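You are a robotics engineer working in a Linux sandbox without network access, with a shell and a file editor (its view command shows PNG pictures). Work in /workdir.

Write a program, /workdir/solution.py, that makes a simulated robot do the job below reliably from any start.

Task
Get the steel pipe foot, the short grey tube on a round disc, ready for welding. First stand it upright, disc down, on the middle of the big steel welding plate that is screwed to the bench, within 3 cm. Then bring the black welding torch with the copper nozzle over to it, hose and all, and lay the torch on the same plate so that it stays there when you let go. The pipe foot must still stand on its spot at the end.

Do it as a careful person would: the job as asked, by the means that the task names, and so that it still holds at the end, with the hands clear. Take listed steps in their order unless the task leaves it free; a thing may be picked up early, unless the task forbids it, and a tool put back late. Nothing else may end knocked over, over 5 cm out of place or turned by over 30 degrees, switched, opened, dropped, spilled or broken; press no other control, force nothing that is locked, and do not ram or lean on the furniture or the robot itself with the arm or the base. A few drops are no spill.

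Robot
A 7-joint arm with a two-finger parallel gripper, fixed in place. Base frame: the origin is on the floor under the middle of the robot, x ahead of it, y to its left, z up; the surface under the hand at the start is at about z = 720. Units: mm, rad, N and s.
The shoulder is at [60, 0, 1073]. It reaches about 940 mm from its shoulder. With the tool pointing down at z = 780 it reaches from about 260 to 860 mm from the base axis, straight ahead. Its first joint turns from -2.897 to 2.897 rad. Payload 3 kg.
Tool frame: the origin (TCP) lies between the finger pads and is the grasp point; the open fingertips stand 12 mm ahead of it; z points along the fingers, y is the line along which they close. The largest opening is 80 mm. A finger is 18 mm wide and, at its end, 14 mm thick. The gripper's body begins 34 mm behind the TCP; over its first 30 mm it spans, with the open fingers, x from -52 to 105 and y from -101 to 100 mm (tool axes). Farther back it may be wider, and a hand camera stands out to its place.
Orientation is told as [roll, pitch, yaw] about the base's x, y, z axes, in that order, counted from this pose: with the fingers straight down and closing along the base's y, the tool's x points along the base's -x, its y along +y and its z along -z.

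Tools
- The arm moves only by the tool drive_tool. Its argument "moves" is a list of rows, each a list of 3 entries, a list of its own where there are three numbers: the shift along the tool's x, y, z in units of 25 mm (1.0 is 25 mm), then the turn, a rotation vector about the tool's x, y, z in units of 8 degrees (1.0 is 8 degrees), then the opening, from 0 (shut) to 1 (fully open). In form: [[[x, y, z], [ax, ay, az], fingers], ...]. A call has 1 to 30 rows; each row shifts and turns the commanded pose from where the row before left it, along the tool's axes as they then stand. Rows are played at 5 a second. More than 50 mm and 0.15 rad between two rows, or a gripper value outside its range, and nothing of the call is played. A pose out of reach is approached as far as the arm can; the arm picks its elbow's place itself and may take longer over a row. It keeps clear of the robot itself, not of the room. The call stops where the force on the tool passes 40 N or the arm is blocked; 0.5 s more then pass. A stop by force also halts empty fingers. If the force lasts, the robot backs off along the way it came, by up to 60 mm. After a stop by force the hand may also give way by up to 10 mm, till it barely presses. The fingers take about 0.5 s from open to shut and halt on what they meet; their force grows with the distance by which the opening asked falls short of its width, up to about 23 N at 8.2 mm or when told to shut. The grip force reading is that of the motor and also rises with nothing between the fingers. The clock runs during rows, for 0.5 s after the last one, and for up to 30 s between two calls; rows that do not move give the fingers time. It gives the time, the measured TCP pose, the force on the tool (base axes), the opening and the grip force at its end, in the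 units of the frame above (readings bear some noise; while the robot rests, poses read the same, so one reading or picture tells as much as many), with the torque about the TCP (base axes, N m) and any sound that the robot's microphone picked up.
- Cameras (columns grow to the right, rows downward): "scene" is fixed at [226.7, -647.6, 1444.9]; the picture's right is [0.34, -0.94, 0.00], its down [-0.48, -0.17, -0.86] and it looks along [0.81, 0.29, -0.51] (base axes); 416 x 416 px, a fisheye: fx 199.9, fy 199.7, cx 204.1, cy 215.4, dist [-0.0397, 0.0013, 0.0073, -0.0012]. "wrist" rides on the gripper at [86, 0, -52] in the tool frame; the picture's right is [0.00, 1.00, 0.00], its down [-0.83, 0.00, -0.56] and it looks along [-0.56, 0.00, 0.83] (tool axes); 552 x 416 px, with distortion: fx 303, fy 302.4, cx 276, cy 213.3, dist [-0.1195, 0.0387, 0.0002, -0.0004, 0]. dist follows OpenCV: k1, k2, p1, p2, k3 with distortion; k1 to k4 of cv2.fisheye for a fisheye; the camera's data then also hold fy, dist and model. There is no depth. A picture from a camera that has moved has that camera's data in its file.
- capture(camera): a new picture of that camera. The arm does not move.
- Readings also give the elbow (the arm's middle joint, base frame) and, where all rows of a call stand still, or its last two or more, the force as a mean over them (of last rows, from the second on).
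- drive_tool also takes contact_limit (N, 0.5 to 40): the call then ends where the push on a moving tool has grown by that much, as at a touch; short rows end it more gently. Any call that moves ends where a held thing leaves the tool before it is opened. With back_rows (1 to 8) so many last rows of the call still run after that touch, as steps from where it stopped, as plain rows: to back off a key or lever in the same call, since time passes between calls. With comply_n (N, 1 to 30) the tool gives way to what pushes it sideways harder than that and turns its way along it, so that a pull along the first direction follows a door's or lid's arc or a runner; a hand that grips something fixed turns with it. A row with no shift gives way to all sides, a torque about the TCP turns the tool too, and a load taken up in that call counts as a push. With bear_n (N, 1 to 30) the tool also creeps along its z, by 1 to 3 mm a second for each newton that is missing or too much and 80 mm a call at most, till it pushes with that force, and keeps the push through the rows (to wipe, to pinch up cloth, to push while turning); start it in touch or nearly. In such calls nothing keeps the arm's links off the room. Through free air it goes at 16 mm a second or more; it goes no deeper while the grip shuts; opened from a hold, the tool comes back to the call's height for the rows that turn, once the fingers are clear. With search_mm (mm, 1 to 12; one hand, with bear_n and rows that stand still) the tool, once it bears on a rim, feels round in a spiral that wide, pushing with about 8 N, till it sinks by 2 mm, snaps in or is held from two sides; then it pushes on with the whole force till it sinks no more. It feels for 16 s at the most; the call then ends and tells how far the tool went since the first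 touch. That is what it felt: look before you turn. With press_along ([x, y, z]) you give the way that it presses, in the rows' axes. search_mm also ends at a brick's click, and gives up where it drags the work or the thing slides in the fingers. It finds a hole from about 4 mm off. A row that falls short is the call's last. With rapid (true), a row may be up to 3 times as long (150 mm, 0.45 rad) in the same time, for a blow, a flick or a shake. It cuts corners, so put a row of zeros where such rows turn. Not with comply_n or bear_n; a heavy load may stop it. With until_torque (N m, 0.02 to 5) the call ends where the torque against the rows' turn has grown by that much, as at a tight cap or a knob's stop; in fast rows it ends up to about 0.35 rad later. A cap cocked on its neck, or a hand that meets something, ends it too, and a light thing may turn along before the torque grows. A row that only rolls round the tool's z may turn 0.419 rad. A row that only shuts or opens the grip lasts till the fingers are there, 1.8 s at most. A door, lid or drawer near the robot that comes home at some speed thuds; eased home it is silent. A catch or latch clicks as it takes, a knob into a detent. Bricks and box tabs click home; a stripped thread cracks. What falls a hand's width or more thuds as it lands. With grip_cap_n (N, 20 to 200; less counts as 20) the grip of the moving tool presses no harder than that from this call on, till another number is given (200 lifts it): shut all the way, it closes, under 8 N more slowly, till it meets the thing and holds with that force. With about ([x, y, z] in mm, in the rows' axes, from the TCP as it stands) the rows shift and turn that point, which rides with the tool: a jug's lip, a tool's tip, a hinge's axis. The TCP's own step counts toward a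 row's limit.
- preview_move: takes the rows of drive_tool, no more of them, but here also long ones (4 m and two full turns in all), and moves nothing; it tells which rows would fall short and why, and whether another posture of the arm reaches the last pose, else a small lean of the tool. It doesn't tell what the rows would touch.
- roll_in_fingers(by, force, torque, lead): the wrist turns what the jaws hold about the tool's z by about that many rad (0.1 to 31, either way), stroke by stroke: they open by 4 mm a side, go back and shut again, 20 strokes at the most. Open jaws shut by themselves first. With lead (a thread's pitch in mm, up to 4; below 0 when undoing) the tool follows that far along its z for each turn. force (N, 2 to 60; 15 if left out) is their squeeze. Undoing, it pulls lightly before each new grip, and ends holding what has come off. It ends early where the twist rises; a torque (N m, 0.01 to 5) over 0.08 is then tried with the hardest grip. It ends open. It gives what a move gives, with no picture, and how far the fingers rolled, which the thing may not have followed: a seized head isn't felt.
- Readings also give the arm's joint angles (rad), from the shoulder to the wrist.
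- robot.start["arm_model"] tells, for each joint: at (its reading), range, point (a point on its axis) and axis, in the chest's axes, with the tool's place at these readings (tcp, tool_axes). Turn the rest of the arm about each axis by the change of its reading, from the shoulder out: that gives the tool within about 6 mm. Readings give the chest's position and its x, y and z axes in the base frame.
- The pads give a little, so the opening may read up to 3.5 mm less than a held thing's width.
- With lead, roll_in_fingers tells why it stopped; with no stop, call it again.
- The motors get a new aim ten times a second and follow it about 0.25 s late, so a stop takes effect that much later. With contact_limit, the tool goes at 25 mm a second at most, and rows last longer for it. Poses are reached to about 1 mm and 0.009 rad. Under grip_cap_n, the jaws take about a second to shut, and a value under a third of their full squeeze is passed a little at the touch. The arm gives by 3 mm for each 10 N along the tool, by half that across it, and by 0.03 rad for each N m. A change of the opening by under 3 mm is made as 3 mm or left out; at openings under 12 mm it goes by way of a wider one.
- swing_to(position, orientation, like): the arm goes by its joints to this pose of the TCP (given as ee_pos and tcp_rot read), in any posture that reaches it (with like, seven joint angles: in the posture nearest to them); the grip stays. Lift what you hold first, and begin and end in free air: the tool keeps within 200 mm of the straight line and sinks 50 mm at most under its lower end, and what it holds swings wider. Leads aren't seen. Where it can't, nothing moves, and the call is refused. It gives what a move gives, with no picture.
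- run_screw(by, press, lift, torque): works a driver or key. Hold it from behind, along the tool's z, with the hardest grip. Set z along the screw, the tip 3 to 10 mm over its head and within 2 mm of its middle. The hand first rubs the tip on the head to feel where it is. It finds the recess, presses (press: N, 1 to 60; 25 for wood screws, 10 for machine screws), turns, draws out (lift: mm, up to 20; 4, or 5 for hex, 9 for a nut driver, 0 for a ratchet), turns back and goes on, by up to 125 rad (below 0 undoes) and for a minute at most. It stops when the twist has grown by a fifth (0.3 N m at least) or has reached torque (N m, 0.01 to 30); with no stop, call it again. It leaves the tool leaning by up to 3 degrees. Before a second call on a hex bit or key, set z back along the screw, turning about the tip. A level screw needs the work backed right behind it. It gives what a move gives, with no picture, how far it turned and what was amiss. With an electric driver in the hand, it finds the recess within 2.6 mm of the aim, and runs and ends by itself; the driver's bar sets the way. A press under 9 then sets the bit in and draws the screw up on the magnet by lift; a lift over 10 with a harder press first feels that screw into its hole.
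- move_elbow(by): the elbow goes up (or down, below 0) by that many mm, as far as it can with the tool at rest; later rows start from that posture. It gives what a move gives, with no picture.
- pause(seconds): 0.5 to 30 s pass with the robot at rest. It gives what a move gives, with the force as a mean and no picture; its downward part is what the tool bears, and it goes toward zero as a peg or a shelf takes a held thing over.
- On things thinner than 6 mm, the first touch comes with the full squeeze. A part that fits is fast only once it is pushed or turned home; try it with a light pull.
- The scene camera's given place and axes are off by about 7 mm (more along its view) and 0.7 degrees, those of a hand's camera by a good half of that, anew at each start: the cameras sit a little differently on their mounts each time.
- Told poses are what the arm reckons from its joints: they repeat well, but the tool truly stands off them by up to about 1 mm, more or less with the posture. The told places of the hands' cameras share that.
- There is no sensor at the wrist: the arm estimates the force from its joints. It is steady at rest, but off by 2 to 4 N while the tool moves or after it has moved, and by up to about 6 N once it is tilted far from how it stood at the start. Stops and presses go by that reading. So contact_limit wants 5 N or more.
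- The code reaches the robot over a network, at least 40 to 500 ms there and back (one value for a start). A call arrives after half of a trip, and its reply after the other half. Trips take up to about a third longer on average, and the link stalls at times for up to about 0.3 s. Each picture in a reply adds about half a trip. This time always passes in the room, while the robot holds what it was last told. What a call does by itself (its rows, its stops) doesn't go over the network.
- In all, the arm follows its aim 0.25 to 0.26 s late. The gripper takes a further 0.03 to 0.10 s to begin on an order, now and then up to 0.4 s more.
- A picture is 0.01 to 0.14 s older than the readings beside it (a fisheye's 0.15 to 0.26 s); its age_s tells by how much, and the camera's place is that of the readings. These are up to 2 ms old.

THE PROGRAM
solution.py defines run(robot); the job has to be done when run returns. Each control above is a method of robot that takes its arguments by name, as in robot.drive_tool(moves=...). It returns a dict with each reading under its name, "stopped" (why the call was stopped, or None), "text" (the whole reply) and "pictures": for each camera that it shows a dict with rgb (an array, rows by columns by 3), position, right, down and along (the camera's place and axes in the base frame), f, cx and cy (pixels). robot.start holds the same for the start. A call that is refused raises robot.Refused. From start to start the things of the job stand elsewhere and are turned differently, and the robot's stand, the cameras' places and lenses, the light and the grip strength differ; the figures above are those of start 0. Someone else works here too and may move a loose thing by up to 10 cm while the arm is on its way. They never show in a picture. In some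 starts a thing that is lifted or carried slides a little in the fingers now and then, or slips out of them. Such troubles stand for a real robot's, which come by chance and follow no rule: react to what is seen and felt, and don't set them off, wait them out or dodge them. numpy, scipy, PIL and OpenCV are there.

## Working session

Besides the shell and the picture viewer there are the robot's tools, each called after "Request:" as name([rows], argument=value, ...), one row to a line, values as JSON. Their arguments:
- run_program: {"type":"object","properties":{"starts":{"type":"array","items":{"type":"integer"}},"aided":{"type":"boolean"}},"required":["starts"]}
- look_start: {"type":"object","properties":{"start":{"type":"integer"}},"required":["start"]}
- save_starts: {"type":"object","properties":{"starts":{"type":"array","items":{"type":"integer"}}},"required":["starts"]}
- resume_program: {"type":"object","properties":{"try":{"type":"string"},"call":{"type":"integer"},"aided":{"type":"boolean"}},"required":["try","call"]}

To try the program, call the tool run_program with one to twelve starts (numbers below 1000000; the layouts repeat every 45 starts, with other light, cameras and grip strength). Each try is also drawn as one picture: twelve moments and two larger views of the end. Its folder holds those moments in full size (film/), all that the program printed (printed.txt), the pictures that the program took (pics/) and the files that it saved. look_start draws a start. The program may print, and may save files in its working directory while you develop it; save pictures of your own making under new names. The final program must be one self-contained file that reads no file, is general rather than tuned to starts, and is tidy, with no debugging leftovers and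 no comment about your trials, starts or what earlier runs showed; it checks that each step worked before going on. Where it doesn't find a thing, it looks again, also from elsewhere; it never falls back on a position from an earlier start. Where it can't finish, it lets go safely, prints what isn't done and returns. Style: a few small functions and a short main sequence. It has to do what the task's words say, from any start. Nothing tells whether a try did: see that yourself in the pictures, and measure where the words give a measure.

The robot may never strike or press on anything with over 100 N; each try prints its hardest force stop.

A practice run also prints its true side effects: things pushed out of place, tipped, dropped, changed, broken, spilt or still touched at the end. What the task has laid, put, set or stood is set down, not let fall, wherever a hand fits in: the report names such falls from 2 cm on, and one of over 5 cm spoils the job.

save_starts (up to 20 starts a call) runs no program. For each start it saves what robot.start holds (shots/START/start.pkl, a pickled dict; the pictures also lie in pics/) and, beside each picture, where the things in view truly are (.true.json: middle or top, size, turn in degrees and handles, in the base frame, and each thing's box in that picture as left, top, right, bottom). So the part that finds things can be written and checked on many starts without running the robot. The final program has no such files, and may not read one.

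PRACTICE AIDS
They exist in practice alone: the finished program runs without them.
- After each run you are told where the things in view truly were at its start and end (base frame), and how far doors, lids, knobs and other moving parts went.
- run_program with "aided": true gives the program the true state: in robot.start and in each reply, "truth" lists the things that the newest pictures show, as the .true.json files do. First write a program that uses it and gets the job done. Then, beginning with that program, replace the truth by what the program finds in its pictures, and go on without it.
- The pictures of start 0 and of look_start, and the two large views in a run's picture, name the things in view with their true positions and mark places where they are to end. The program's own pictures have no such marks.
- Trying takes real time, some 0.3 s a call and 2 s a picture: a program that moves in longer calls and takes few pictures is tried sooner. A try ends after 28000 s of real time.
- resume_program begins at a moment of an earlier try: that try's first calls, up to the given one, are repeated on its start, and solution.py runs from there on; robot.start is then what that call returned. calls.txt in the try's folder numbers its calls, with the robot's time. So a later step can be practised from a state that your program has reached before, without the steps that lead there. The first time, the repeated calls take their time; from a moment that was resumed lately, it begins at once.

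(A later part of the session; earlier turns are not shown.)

Request:
run_program(starts=[541,542,546,553,555,559,565,570,575,577,579,583])

```text
start 541: the program ran to its end; ended at 137 s after 92 calls; force stops 0; side effects: none; picture: runs/063_start541/film.png
truly, at the start (base frame, mm): steel pipe foot middle [475.0, -86.0, 747.0], turned 86.0 degrees; welding plate top [750.0, 90.0, 732.0], turned -90.0 degrees; welding torch middle [458.0, -373.0, 735.0], turned -7.0 degrees; torch trigger middle [479.0, -367.0, 735.0], slid to -0.0 (shut 0.0, open 5.0); earth magnet middle [848.0, -76.0, 755.0], turned -115.0 degrees; drive wheel middle [850.0, -315.0, 850.0], turned to 0.0 degrees (shut 0.0, open 360.0)
truly, at the end (base frame, mm): steel pipe foot middle [755.0, 82.0, 759.0], turned 106.0 degrees; welding plate top [750.0, 90.0, 732.0], turned -90.0 degrees; welding torch middle [667.0, -46.0, 747.0], turned -49.0 degrees; torch trigger middle [687.0, -56.0, 747.0], slid to -0.0 (shut 0.0, open 5.0); earth magnet middle [848.0, -76.0, 755.0], turned -115.0 degrees; pliers middle [752.0, 327.0, 728.0], turned 5.0 degrees; steel lug middle [960.0, 170.0, 735.0], turned -75.0 degrees; angle iron offcut middle [975.0, 0.0, 735.0], turned -96.0 degrees; wire brush middle [735.0, 415.0, 740.0], turned 0.0 degrees; drive wheel middle [850.0, -315.0, 850.0], turned to 0.0 degrees (shut 0.0, open 360.0)
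truly, parts that move: torch trigger slides from 0 (shut) to 5 (open) mm: -0 at the start, -0 to -0 on the way, -0 at the end; drive wheel turns from 0 (shut) to 360 (open) degrees: 0 at the start, 0 to 0 on the way, 0 at the end; bench grinder start button slides from 0 (shut) to 5 (open) mm: -0 at the start, -0 to -0 on the way, -0 at the end; bench grinder stop button slides from 0 (shut) to 5 (open) mm: -0 at the start, -0 to -0 on the way, -0 at the end; welder power switch turns from 0 (shut) to 90 (open) degrees: 90 at the start, 90 to 90 on the way, 90 at the end
Done: the pipe foot stands on the plate's middle and the torch lies beside it.

start 542: the program ran to its end; ended at 135 s after 76 calls; force stops 0; side effects: none; picture: runs/063_start542/film.png
truly, at the start (base frame, mm): steel pipe foot middle [229.0, 293.0, 747.0], turned 45.0 degrees; welding plate top [431.0, 629.0, 732.0], turned -45.0 degrees; welding torch middle [644.0, 132.0, 735.0], turned -147.0 degrees; torch trigger middle [631.0, 113.0, 735.0], slid to -0.0 (shut 0.0, open 5.0)
truly, at the end (base frame, mm): steel pipe foot middle [439.0, 631.0, 759.0], turned 44.0 degrees; welding plate top [431.0, 629.0, 732.0], turned -45.0 degrees; welding torch middle [479.0, 543.0, 747.0], turned -106.0 degrees; torch trigger middle [481.0, 520.0, 747.0], slid to -0.0 (shut 0.0, open 5.0); earth magnet middle [618.0, 581.0, 755.0], turned -70.0 degrees; steel lug middle [523.0, 834.0, 735.0], turned -30.0 degrees; pliers middle [265.0, 798.0, 728.0], turned 50.0 degrees; angle iron offcut middle [654.0, 725.0, 735.0], turned -51.0 degrees; wire brush middle [191.0, 849.0, 740.0], turned 45.0 degrees; drive wheel middle [788.0, 414.0, 850.0], turned to 0.0 degrees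 (shut 0.0, open 360.0)
truly, parts that move: torch trigger slides from 0 (shut) to 5 (open) mm: -0 at the start, -0 to -0 on the way, -0 at the end; drive wheel turns from 0 (shut) to 360 (open) degrees: 0 at the start, 0 to 0 on the way, 0 at the end; welder power switch turns from 0 (shut) to 90 (open) degrees: 90 at the start, 90 to 90 on the way, 90 at the end; current dial turns from -60 (shut) to 60 (open) degrees: 0 at the start, 0 to 0 on the way, 0 at the end; bench grinder start button slides from 0 (shut) to 5 (open) mm: -0 at the start, -0 to -0 on the way, -0 at the end; bench grinder stop button slides from 0 (shut) to 5 (open) mm: -0 at the start, -0 to -0 on the way, -0 at the end
Done: the pipe foot stands on the plate's middle and the torch lies beside it.

start 546: the program ran to its end; ended at 173 s after 99 calls; force stops 0; side effects: none; picture: runs/063_start546/film.png
truly, at the start (base frame, mm): steel pipe foot middle [216.0, 413.0, 747.0], turned -35.0 degrees; welding plate top [466.0, 665.0, 732.0], turned -45.0 degrees; welding torch middle [576.0, 284.0, 735.0], turned 18.0 degrees
truly, at the end (base frame, mm): steel pipe foot middle [479.0, 665.0, 759.0], turned -44.0 degrees; welding plate top [466.0, 665.0, 732.0], turned -45.0 degrees; welding torch middle [499.0, 506.0, 747.0], turned -11.0 degrees; torch trigger middle [521.0, 511.0, 747.0], slid to -0.0 (shut 0.0, open 5.0); earth magnet middle [653.0, 617.0, 755.0], turned -70.0 degrees; steel lug middle [558.0, 870.0, 735.0], turned -30.0 degrees; pliers middle [300.0, 834.0, 728.0], turned 50.0 degrees; angle iron offcut middle [689.0, 760.0, 735.0], turned -51.0 degrees; wire brush middle [226.0, 884.0, 740.0], turned 45.0 degrees
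truly, parts that move: torch trigger slides from 0 (shut) to 5 (open) mm: -0 at the start, -0 to -0 on the way, -0 at the end; bench grinder start button slides from 0 (shut) to 5 (open) mm: -0 at the start, -0 to -0 on the way, -0 at the end; bench grinder stop button slides from 0 (shut) to 5 (open) mm: -0 at the start, -0 to -0 on the way, -0 at the end
Done: the pipe foot stands on the plate's middle and the torch lies beside it.

start 553: the program ran to its end; ended at 126 s after 75 calls; force stops 0; side effects: none; picture: runs/063_start553/film.png
truly, at the start (base frame, mm): steel pipe foot middle [332.0, 333.0, 747.0], turned -171.0 degrees; welding plate top [502.0, 700.0, 732.0], turned -45.0 degrees; welding torch middle [825.0, 268.0, 735.0], turned 146.0 degrees
truly, at the end (base frame, mm): steel pipe foot middle [506.0, 701.0, 759.0], turned -164.0 degrees; welding plate top [502.0, 700.0, 732.0], turned -45.0 degrees; welding torch middle [547.0, 600.0, 747.0], turned -144.0 degrees; torch trigger middle [535.0, 581.0, 747.0], slid to -0.0 (shut 0.0, open 5.0); earth magnet middle [689.0, 652.0, 755.0], turned -70.0 degrees; pliers middle [335.0, 869.0, 728.0], turned 50.0 degrees; steel lug middle [594.0, 905.0, 735.0], turned -30.0 degrees; angle iron offcut middle [725.0, 795.0, 735.0], turned -51.0 degrees; wire brush middle [262.0, 919.0, 740.0], turned 45.0 degrees; drive wheel middle [859.0, 484.0, 850.0], turned to 0.0 degrees (shut 0.0, open 360.0)
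truly, parts that move: drive wheel turns from 0 (shut) to 360 (open) degrees: 0 at the start, 0 to 0 on the way, 0 at the end; welder power switch turns from 0 (shut) to 90 (open) degrees: 90 at the start, 90 to 90 on the way, 90 at the end; current dial turns from -60 (shut) to 60 (open) degrees: 0 at the start, 0 to 0 on the way, 0 at the end; torch trigger slides from 0 (shut) to 5 (open) mm: -0 at the start, -0 to -0 on the way, -0 at the end; bench grinder start button slides from 0 (shut) to 5 (open) mm: -0 at the start, -0 to -0 on the way, -0 at the end; bench grinder stop button slides from 0 (shut) to 5 (open) mm: -0 at the start, -0 to -0 on the way, -0 at the end
Done: the pipe foot stands on the plate's middle and the torch lies beside it.

start 555: the program ran to its end; ended at 114 s after 72 calls; force stops 0; side effects: none; picture: runs/063_start555/film.png
truly, at the start (base frame, mm): steel pipe foot middle [561.0, -120.0, 747.0], turned 19.0 degrees; welding plate top [850.0, 40.0, 732.0], turned -90.0 degrees; welding torch middle [601.0, -387.0, 735.0], turned 118.0 degrees; torch trigger middle [584.0, -373.0, 735.0], slid to -0.0 (shut 0.0, open 5.0)
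truly, at the end (base frame, mm): steel pipe foot middle [852.0, 41.0, 759.0], turned 34.0 degrees; welding plate top [850.0, 40.0, 732.0], turned -90.0 degrees; welding torch middle [816.0, -21.0, 745.0], turned 166.0 degrees; torch trigger middle [794.0, -24.0, 746.0], slid to -0.0 (shut 0.0, open 5.0); earth magnet middle [948.0, -126.0, 755.0], turned -115.0 degrees; pliers middle [852.0, 277.0, 728.0], turned 5.0 degrees; steel lug middle [1060.0, 120.0, 735.0], turned -75.0 degrees; angle iron offcut middle [1075.0, -50.0, 735.0], turned -96.0 degrees; wire brush middle [835.0, 365.0, 740.0], turned 0.0 degrees; drive wheel middle [950.0, -365.0, 850.0], turned to 0.0 degrees (shut 0.0, open 360.0)
truly, parts that move: torch trigger slides from 0 (shut) to 5 (open) mm: -0 at the start, -0 to -0 on the way, -0 at the end; drive wheel turns from 0 (shut) to 360 (open) degrees: 0 at the start, 0 to 0 on the way, 0 at the end; bench grinder stop button slides from 0 (shut) to 5 (open) mm: -0 at the start, -0 to -0 on the way, -0 at the end; bench grinder start button slides from 0 (shut) to 5 (open) mm: -0 at the start, -0 to -0 on the way, -0 at the end
Done: the pipe foot stands on the plate's middle and the torch lies beside it.

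start 559: the program ran to its end; ended at 279 s after 162 calls; force stops 0; side effects: none; picture: runs/063_start559/film.png
truly, at the start (base frame, mm): steel pipe foot middle [573.0, 347.0, 747.0], turned 126.0 degrees; welding plate top [537.0, 665.0, 732.0], turned -45.0 degrees; welding torch middle [706.0, 99.0, 735.0], turned 11.0 degrees; torch trigger middle [725.0, 112.0, 735.0], slid to -0.0 (shut 0.0, open 5.0)
truly, at the end (base frame, mm): steel pipe foot middle [545.0, 665.0, 759.0], turned 146.0 degrees; welding plate top [537.0, 665.0, 732.0], turned -45.0 degrees; welding torch middle [553.0, 532.0, 747.0], turned -35.0 degrees; torch trigger middle [575.0, 527.0, 747.0], slid to -0.0 (shut 0.0, open 5.0); earth magnet middle [724.0, 617.0, 755.0], turned -70.0 degrees; pliers middle [370.0, 834.0, 728.0], turned 50.0 degrees; steel lug middle [629.0, 870.0, 735.0], turned -30.0 degrees; angle iron offcut middle [760.0, 760.0, 735.0], turned -51.0 degrees; wire brush middle [297.0, 884.0, 740.0], turned 45.0 degrees
truly, parts that move: torch trigger slides from 0 (shut) to 5 (open) mm: -0 at the start, -0 to -0 on the way, -0 at the end; drive wheel turns from 0 (shut) to 360 (open) degrees: 0 at the start, 0 to 0 on the way, 0 at the end; bench grinder start button slides from 0 (shut) to 5 (open) mm: -0 at the start, -0 to -0 on the way, -0 at the end; bench grinder stop button slides from 0 (shut) to 5 (open) mm: -0 at the start, -0 to -0 on the way, -0 at the end; current dial turns from -60 (shut) to 60 (open) degrees: 0 at the start, 0 to 0 on the way, 0 at the end; trigger mode switch turns from 0 (shut) to 90 (open) degrees: 0 at the start, 0 to 0 on the way, 0 at the end; upper bench drawer slides from 0 (shut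) to 360 (open) mm: 0 at the start, 0 to 0 on the way, 0 at the end; bench scale tare button slides from 0 (shut) to 2 (open) mm: -0 at the start, -0 to -0 on the way, -0 at the end
Done: the pipe foot stands on the plate's middle and the torch lies beside it.

start 565: the program ran to its end; ended at 156 s after 105 calls; force stops 0; side effects: none; picture: runs/063_start565/film.png
truly, at the start (base frame, mm): steel pipe foot middle [304.0, 501.0, 747.0], turned 51.0 degrees; welding plate top [467.0, 665.0, 732.0], turned -45.0 degrees; welding torch middle [679.0, 72.0, 735.0], turned -21.0 degrees
truly, at the end (base frame, mm): steel pipe foot middle [488.0, 670.0, 759.0], turned 44.0 degrees; welding plate top [467.0, 665.0, 732.0], turned -45.0 degrees; welding torch middle [462.0, 526.0, 747.0], turned -53.0 degrees; torch trigger middle [481.0, 514.0, 747.0], slid to -0.0 (shut 0.0, open 5.0); earth magnet middle [654.0, 617.0, 755.0], turned -70.0 degrees; steel lug middle [559.0, 870.0, 735.0], turned -30.0 degrees; pliers middle [300.0, 834.0, 728.0], turned 50.0 degrees; angle iron offcut middle [689.0, 760.0, 735.0], turned -51.0 degrees; wire brush middle [226.0, 884.0, 740.0], turned 45.0 degrees; drive wheel middle [824.0, 449.0, 850.0], turned to 0.0 degrees (shut 0.0, open 360.0); quench pot middle [856.0, 608.0, 773.0], turned -45.0 degrees
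truly, parts that move: drive wheel turns from 0 (shut) to 360 (open) degrees: 0 at the start, 0 to 0 on the way, 0 at the end; torch trigger slides from 0 (shut) to 5 (open) mm: -0 at the start, -0 to -0 on the way, -0 at the end; welder power switch turns from 0 (shut) to 90 (open) degrees: 90 at the start, 90 to 90 on the way, 90 at the end; current dial turns from -60 (shut) to 60 (open) degrees: 0 at the start, 0 to 0 on the way, 0 at the end; trigger mode switch turns from 0 (shut) to 90 (open) degrees: 0 at the start, 0 to 0 on the way, 0 at the end; bench grinder stop button slides from 0 (shut) to 5 (open) mm: -0 at the start, -0 to -0 on the way, -0 at the end; bench grinder start button slides from 0 (shut) to 5 (open) mm: -0 at the start, -0 to -0 on the way, -0 at the end; upper bench drawer slides from 0 (shut) to 360 (open) mm: 0 at the start, 0 to 0 on the way, 0 at the end
Done: the pipe foot stands on the plate's middle and the torch lies beside it.

start 570: the program ran to its end; ended at 132 s after 75 calls; force stops 0; side effects: none; picture: runs/063_start570/film.png
truly, at the start (base frame, mm): steel pipe foot middle [385.0, 264.0, 747.0], turned -77.0 degrees; welding plate top [537.0, 594.0, 732.0], turned -45.0 degrees; welding torch middle [660.0, 192.0, 735.0], turned -99.0 degrees; torch trigger middle [666.0, 170.0, 735.0], slid to -0.0 (shut 0.0, open 5.0)
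truly, at the end (base frame, mm): steel pipe foot middle [544.0, 595.0, 759.0], turned -65.0 degrees; welding plate top [537.0, 594.0, 732.0], turned -45.0 degrees; welding torch middle [594.0, 521.0, 747.0], turned -86.0 degrees; torch trigger middle [604.0, 501.0, 747.0], slid to -0.0 (shut 0.0, open 5.0); earth magnet middle [724.0, 546.0, 755.0], turned -70.0 degrees; pliers middle [370.0, 763.0, 728.0], turned 50.0 degrees; steel lug middle [629.0, 799.0, 735.0], turned -30.0 degrees; angle iron offcut middle [760.0, 690.0, 735.0], turned -51.0 degrees; wire brush middle [297.0, 813.0, 740.0], turned 45.0 degrees
truly, parts that move: torch trigger slides from 0 (shut) to 5 (open) mm: -0 at the start, -0 to -0 on the way, -0 at the end; drive wheel turns from 0 (shut) to 360 (open) degrees: 0 at the start, 0 to 0 on the way, 0 at the end; bench grinder start button slides from 0 (shut) to 5 (open) mm: -0 at the start, -0 to -0 on the way, -0 at the end; bench grinder stop button slides from 0 (shut) to 5 (open) mm: -0 at the start, -0 to -0 on the way, -0 at the end
Done: the pipe foot stands on the plate's middle and the torch lies beside it.

start 575: the program ran to its end; ended at 151 s after 84 calls; force stops 0; side effects: none; picture: runs/063_start575/film.png
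truly, at the start (base frame, mm): steel pipe foot middle [371.0, 308.0, 747.0], turned -19.0 degrees; welding plate top [467.0, 594.0, 732.0], turned -45.0 degrees; welding torch middle [699.0, 37.0, 735.0], turned -140.0 degrees
truly, at the end (base frame, mm): steel pipe foot middle [482.0, 592.0, 759.0], turned -9.0 degrees; welding plate top [467.0, 594.0, 732.0], turned -45.0 degrees; welding torch middle [521.0, 508.0, 747.0], turned -102.0 degrees; torch trigger middle [525.0, 486.0, 747.0], slid to -0.0 (shut 0.0, open 5.0); earth magnet middle [654.0, 546.0, 755.0], turned -70.0 degrees; steel lug middle [559.0, 799.0, 735.0], turned -30.0 degrees; pliers middle [300.0, 763.0, 728.0], turned 50.0 degrees; angle iron offcut middle [689.0, 689.0, 735.0], turned -51.0 degrees; wire brush middle [226.0, 813.0, 740.0], turned 45.0 degrees; drive wheel middle [824.0, 378.0, 850.0], turned to 0.0 degrees (shut 0.0, open 360.0); quench pot middle [856.0, 537.0, 773.0], turned -45.0 degrees
truly, parts that move: torch trigger slides from 0 (shut) to 5 (open) mm: -0 at the start, -0 to -0 on the way, -0 at the end; drive wheel turns from 0 (shut) to 360 (open) degrees: 0 at the start, 0 to 0 on the way, 0 at the end; bench grinder stop button slides from 0 (shut) to 5 (open) mm: -0 at the start, -0 to -0 on the way, -0 at the end; bench grinder start button slides from 0 (shut) to 5 (open) mm: -0 at the start, -0 to -0 on the way, -0 at the end; upper bench drawer slides from 0 (shut) to 360 (open) mm: 0 at the start, 0 to 0 on the way, 0 at the end
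Done: the pipe foot stands on the plate's middle and the torch lies beside it.

start 577: the program ran to its end; ended at 127 s after 74 calls; force stops 0; side effects: none; picture: runs/063_start577/film.png
truly, at the start (base frame, mm): steel pipe foot middle [215.0, 430.0, 747.0], turned -66.0 degrees; welding torch middle [487.0, 138.0, 735.0], turned -99.0 degrees; torch trigger middle [492.0, 116.0, 735.0], slid to -0.0 (shut 0.0, open 5.0); bench grinder start button middle [793.0, 299.0, 765.0], slid to -0.0 (shut 0.0, open 5.0); drive wheel middle [788.0, 414.0, 850.0], turned to 0.0 degrees (shut 0.0, open 360.0); bench grinder stop button middle [824.0, 268.0, 765.0], slid to -0.0 (shut 0.0, open 5.0)
truly, at the end (base frame, mm): steel pipe foot middle [438.0, 631.0, 759.0], turned -77.0 degrees; welding plate top [431.0, 629.0, 732.0], turned -45.0 degrees; welding torch middle [478.0, 561.0, 747.0], turned -92.0 degrees; torch trigger middle [486.0, 540.0, 747.0], slid to -0.0 (shut 0.0, open 5.0); earth magnet middle [618.0, 581.0, 755.0], turned -70.0 degrees; pliers middle [265.0, 798.0, 728.0], turned 50.0 degrees; steel lug middle [523.0, 834.0, 735.0], turned -30.0 degrees; angle iron offcut middle [654.0, 725.0, 735.0], turned -51.0 degrees; wire brush middle [191.0, 849.0, 740.0], turned 45.0 degrees; drive wheel middle [788.0, 414.0, 850.0], turned to 0.0 degrees (shut 0.0, open 360.0)
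truly, parts that move: torch trigger slides from 0 (shut) to 5 (open) mm: -0 at the start, -0 to -0 on the way, -0 at the end; bench grinder start button slides from 0 (shut) to 5 (open) mm: -0 at the start, -0 to -0 on the way, -0 at the end; drive wheel turns from 0 (shut) to 360 (open) degrees: 0 at the start, 0 to 0 on the way, 0 at the end; bench grinder stop button slides from 0 (shut) to 5 (open) mm: -0 at the start, -0 to -0 on the way, -0 at the end
Done: the pipe foot stands on the plate's middle and the torch lies beside it.

start 579: the program ran to its end; ended at 250 s after 150 calls; force stops 0; side effects: none; picture: runs/063_start579/film.png
truly, at the start (base frame, mm): steel pipe foot middle [400.0, 419.0, 747.0], turned 11.0 degrees; welding plate top [502.0, 700.0, 732.0], turned -45.0 degrees; welding torch middle [728.0, 310.0, 735.0], turned -84.0 degrees; torch trigger middle [739.0, 290.0, 735.0], slid to -0.0 (shut 0.0, open 5.0)
truly, at the end (base frame, mm): steel pipe foot middle [511.0, 705.0, 759.0], turned 16.0 degrees; welding plate top [502.0, 700.0, 732.0], turned -45.0 degrees; welding torch middle [571.0, 633.0, 747.0], turned -83.0 degrees; torch trigger middle [582.0, 614.0, 747.0], slid to -0.0 (shut 0.0, open 5.0); earth magnet middle [689.0, 652.0, 755.0], turned -70.0 degrees; pliers middle [335.0, 869.0, 728.0], turned 50.0 degrees; steel lug middle [594.0, 905.0, 735.0], turned -30.0 degrees; angle iron offcut middle [724.0, 796.0, 735.0], turned -51.0 degrees; wire brush middle [261.0, 919.0, 740.0], turned 45.0 degrees; quench pot middle [891.0, 644.0, 773.0], turned -45.0 degrees
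truly, parts that move: torch trigger slides from 0 (shut) to 5 (open) mm: -0 at the start, -0 to -0 on the way, -0 at the end; welder power switch turns from 0 (shut) to 90 (open) degrees: 90 at the start, 90 to 90 on the way, 90 at the end; current dial turns from -60 (shut) to 60 (open) degrees: 0 at the start, 0 to 0 on the way, 0 at the end; bench grinder start button slides from 0 (shut) to 5 (open) mm: -0 at the start, -0 to -0 on the way, -0 at the end; bench grinder stop button slides from 0 (shut) to 5 (open) mm: -0 at the start, -0 to -0 on the way, -0 at the end; trigger mode switch turns from 0 (shut) to 90 (open) degrees: 0 at the start, 0 to 0 on the way, 0 at the end; upper bench drawer slides from 0 (shut) to 360 (open) mm: 0 at the start, 0 to 0 on the way, 0 at the end
Done: the pipe foot stands on the plate's middle and the torch lies beside it.

start 583: the program ran to its end; ended at 211 s after 137 calls; force stops 0; side effects: none; picture: runs/063_start583/film.png
truly, at the start (base frame, mm): steel pipe foot middle [437.0, 385.0, 747.0], turned 156.0 degrees; welding plate top [573.0, 629.0, 732.0], turned -45.0 degrees; welding torch middle [668.0, 90.0, 735.0], turned -18.0 degrees; pliers middle [406.0, 798.0, 728.0], turned 50.0 degrees
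truly, at the end (base frame, mm): steel pipe foot middle [585.0, 626.0, 759.0], turned 163.0 degrees; welding plate top [573.0, 629.0, 732.0], turned -45.0 degrees; welding torch middle [564.0, 493.0, 747.0], turned -55.0 degrees; torch trigger middle [582.0, 481.0, 747.0], slid to -0.0 (shut 0.0, open 5.0); earth magnet middle [760.0, 581.0, 755.0], turned -70.0 degrees; pliers middle [406.0, 798.0, 728.0], turned 50.0 degrees; steel lug middle [665.0, 834.0, 735.0], turned -30.0 degrees; angle iron offcut middle [795.0, 725.0, 735.0], turned -51.0 degrees; wire brush middle [332.0, 849.0, 740.0], turned 45.0 degrees
truly, parts that move: drive wheel turns from 0 (shut) to 360 (open) degrees: 0 at the start, 0 to 0 on the way, 0 at the end; torch trigger slides from 0 (shut) to 5 (open) mm: -0 at the start, -0 to -0 on the way, -0 at the end; bench grinder start button slides from 0 (shut) to 5 (open) mm: -0 at the start, -0 to -0 on the way, -0 at the end; bench grinder stop button slides from 0 (shut) to 5 (open) mm: -0 at the start, -0 to -0 on the way, -0 at the end; upper bench drawer slides from 0 (shut) to 360 (open) mm: 0 at the start, 0 to 0 on the way, 0 at the end
Done: the pipe foot stands on the plate's middle and the torch lies beside it.
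```

```bash
cd /workdir/dev; ls | head -100; cmp ../solution.py final_055.py && echo same; cat last.py; cat ragfilm.py
```

```text
__pycache__
aided1.py
aided2.py
at200.py
berths.py
bias.py
build
cam.py
cfg.json
common.py
ends.py
exp.py
fe1.py
fe2.py
fe3.pkl
fe3.py
fe4.py
feas.py
final
final_048.py
final_055.py
footdata.pkl
footdata.py
footeval.py
footfe.pkl
hooks.py
judge.py
last.py
lg
lib.py
mont.py
o.py
o0.png
o1.png
o2.png
p1_055.py
p1_old.py
p1_rag.py
p1_vision.py
p2_046.py
p2_047.py
p2_048.py
p2_055.py
p2_low.py
p2_motion.py
p2_rag.py
p3_dev.py
qs
ragcol.py
ragfilm.py
ragfind.py
ragshow.py
ragtest.py
reach.py
res
rise.py
rl
rolltest.py
rr
s0.png
s1.png
sc.py
se.py
sf.py
spy.py
stats.py
steps
stereo.py
summ.py
t.png
t1.png
t2.png
tv.py
v2.py
variant.py
view.py
w0.png
w1.png
same
import sys,glob,os
from view import *
F=[];L=[]
for s in sys.argv[2:]:
    W=sorted(glob.glob(rundir(s)+'/pics/*_wrist.png'),key=lambda f:int(os.path.basename(f).split('_')[0]));F.append(W[-int(sys.argv[1])]);L.append(s)
mont(F,'t.png',4,.72,L)
import glob,sys
from view import *
PL={450:(502,630,-45),454:(537,665,-45),458:(467,594,-45),462:(502,559,-45),466:(537,665,-45),470:(467,665,-45),474:(537,594,-45),478:(467,665,-45),482:(750,90,-90),486:(502,629,-45),490:(502,559,-45),494:(573,629,-45),498:(502,629,-45),504:(467,665,-45),505:(502,630,-45),509:(502,630,-45),512:(467,594,-45),516:(466,594,-45),522:(502,630,-45),524:(502,630,-45),529:(466,665,-45),533:(502,700,-45),536:(537,665,-45),537:(650,340,-90)}
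ims=[];L=[]
for s,(x,y,yaw) in PL.items():
    d=rundir(s);p=pic(d+'/pics/000_scene.png');F=sorted(glob.glob(d+'/film/*'));pair=[]
    for f in (F[0],F[-1]):
        p['rgb']=cv2.resize(cv2.imread(f)[:,120:520,::-1],(416,416),interpolation=cv2.INTER_CUBIC)
        o=ortho(p,dict(top=(x,y),yaw=yaw),722,(620,1100),(-470,-70),2.4).astype(float)
        w=np.median(o.reshape(-1,3),0);o=o/w;g=o.mean(-1,keepdims=True);o=np.clip((g+(o-g)*5)*150,0,255).astype(np.uint8).copy()
        for k in range(0,200,21): cv2.line(o,(k,0),(k,6),(0,0,255),1)
        cv2.drawMarker(o,(int((872-620)/2.4),int((292-70)/2.4)),(0,0,255),cv2.MARKER_CROSS,42,1)
        pair.append(o)
    ims.append(np.hstack(pair));L.append(str(s))
mont(ims,'t.png',4,1,L)
```

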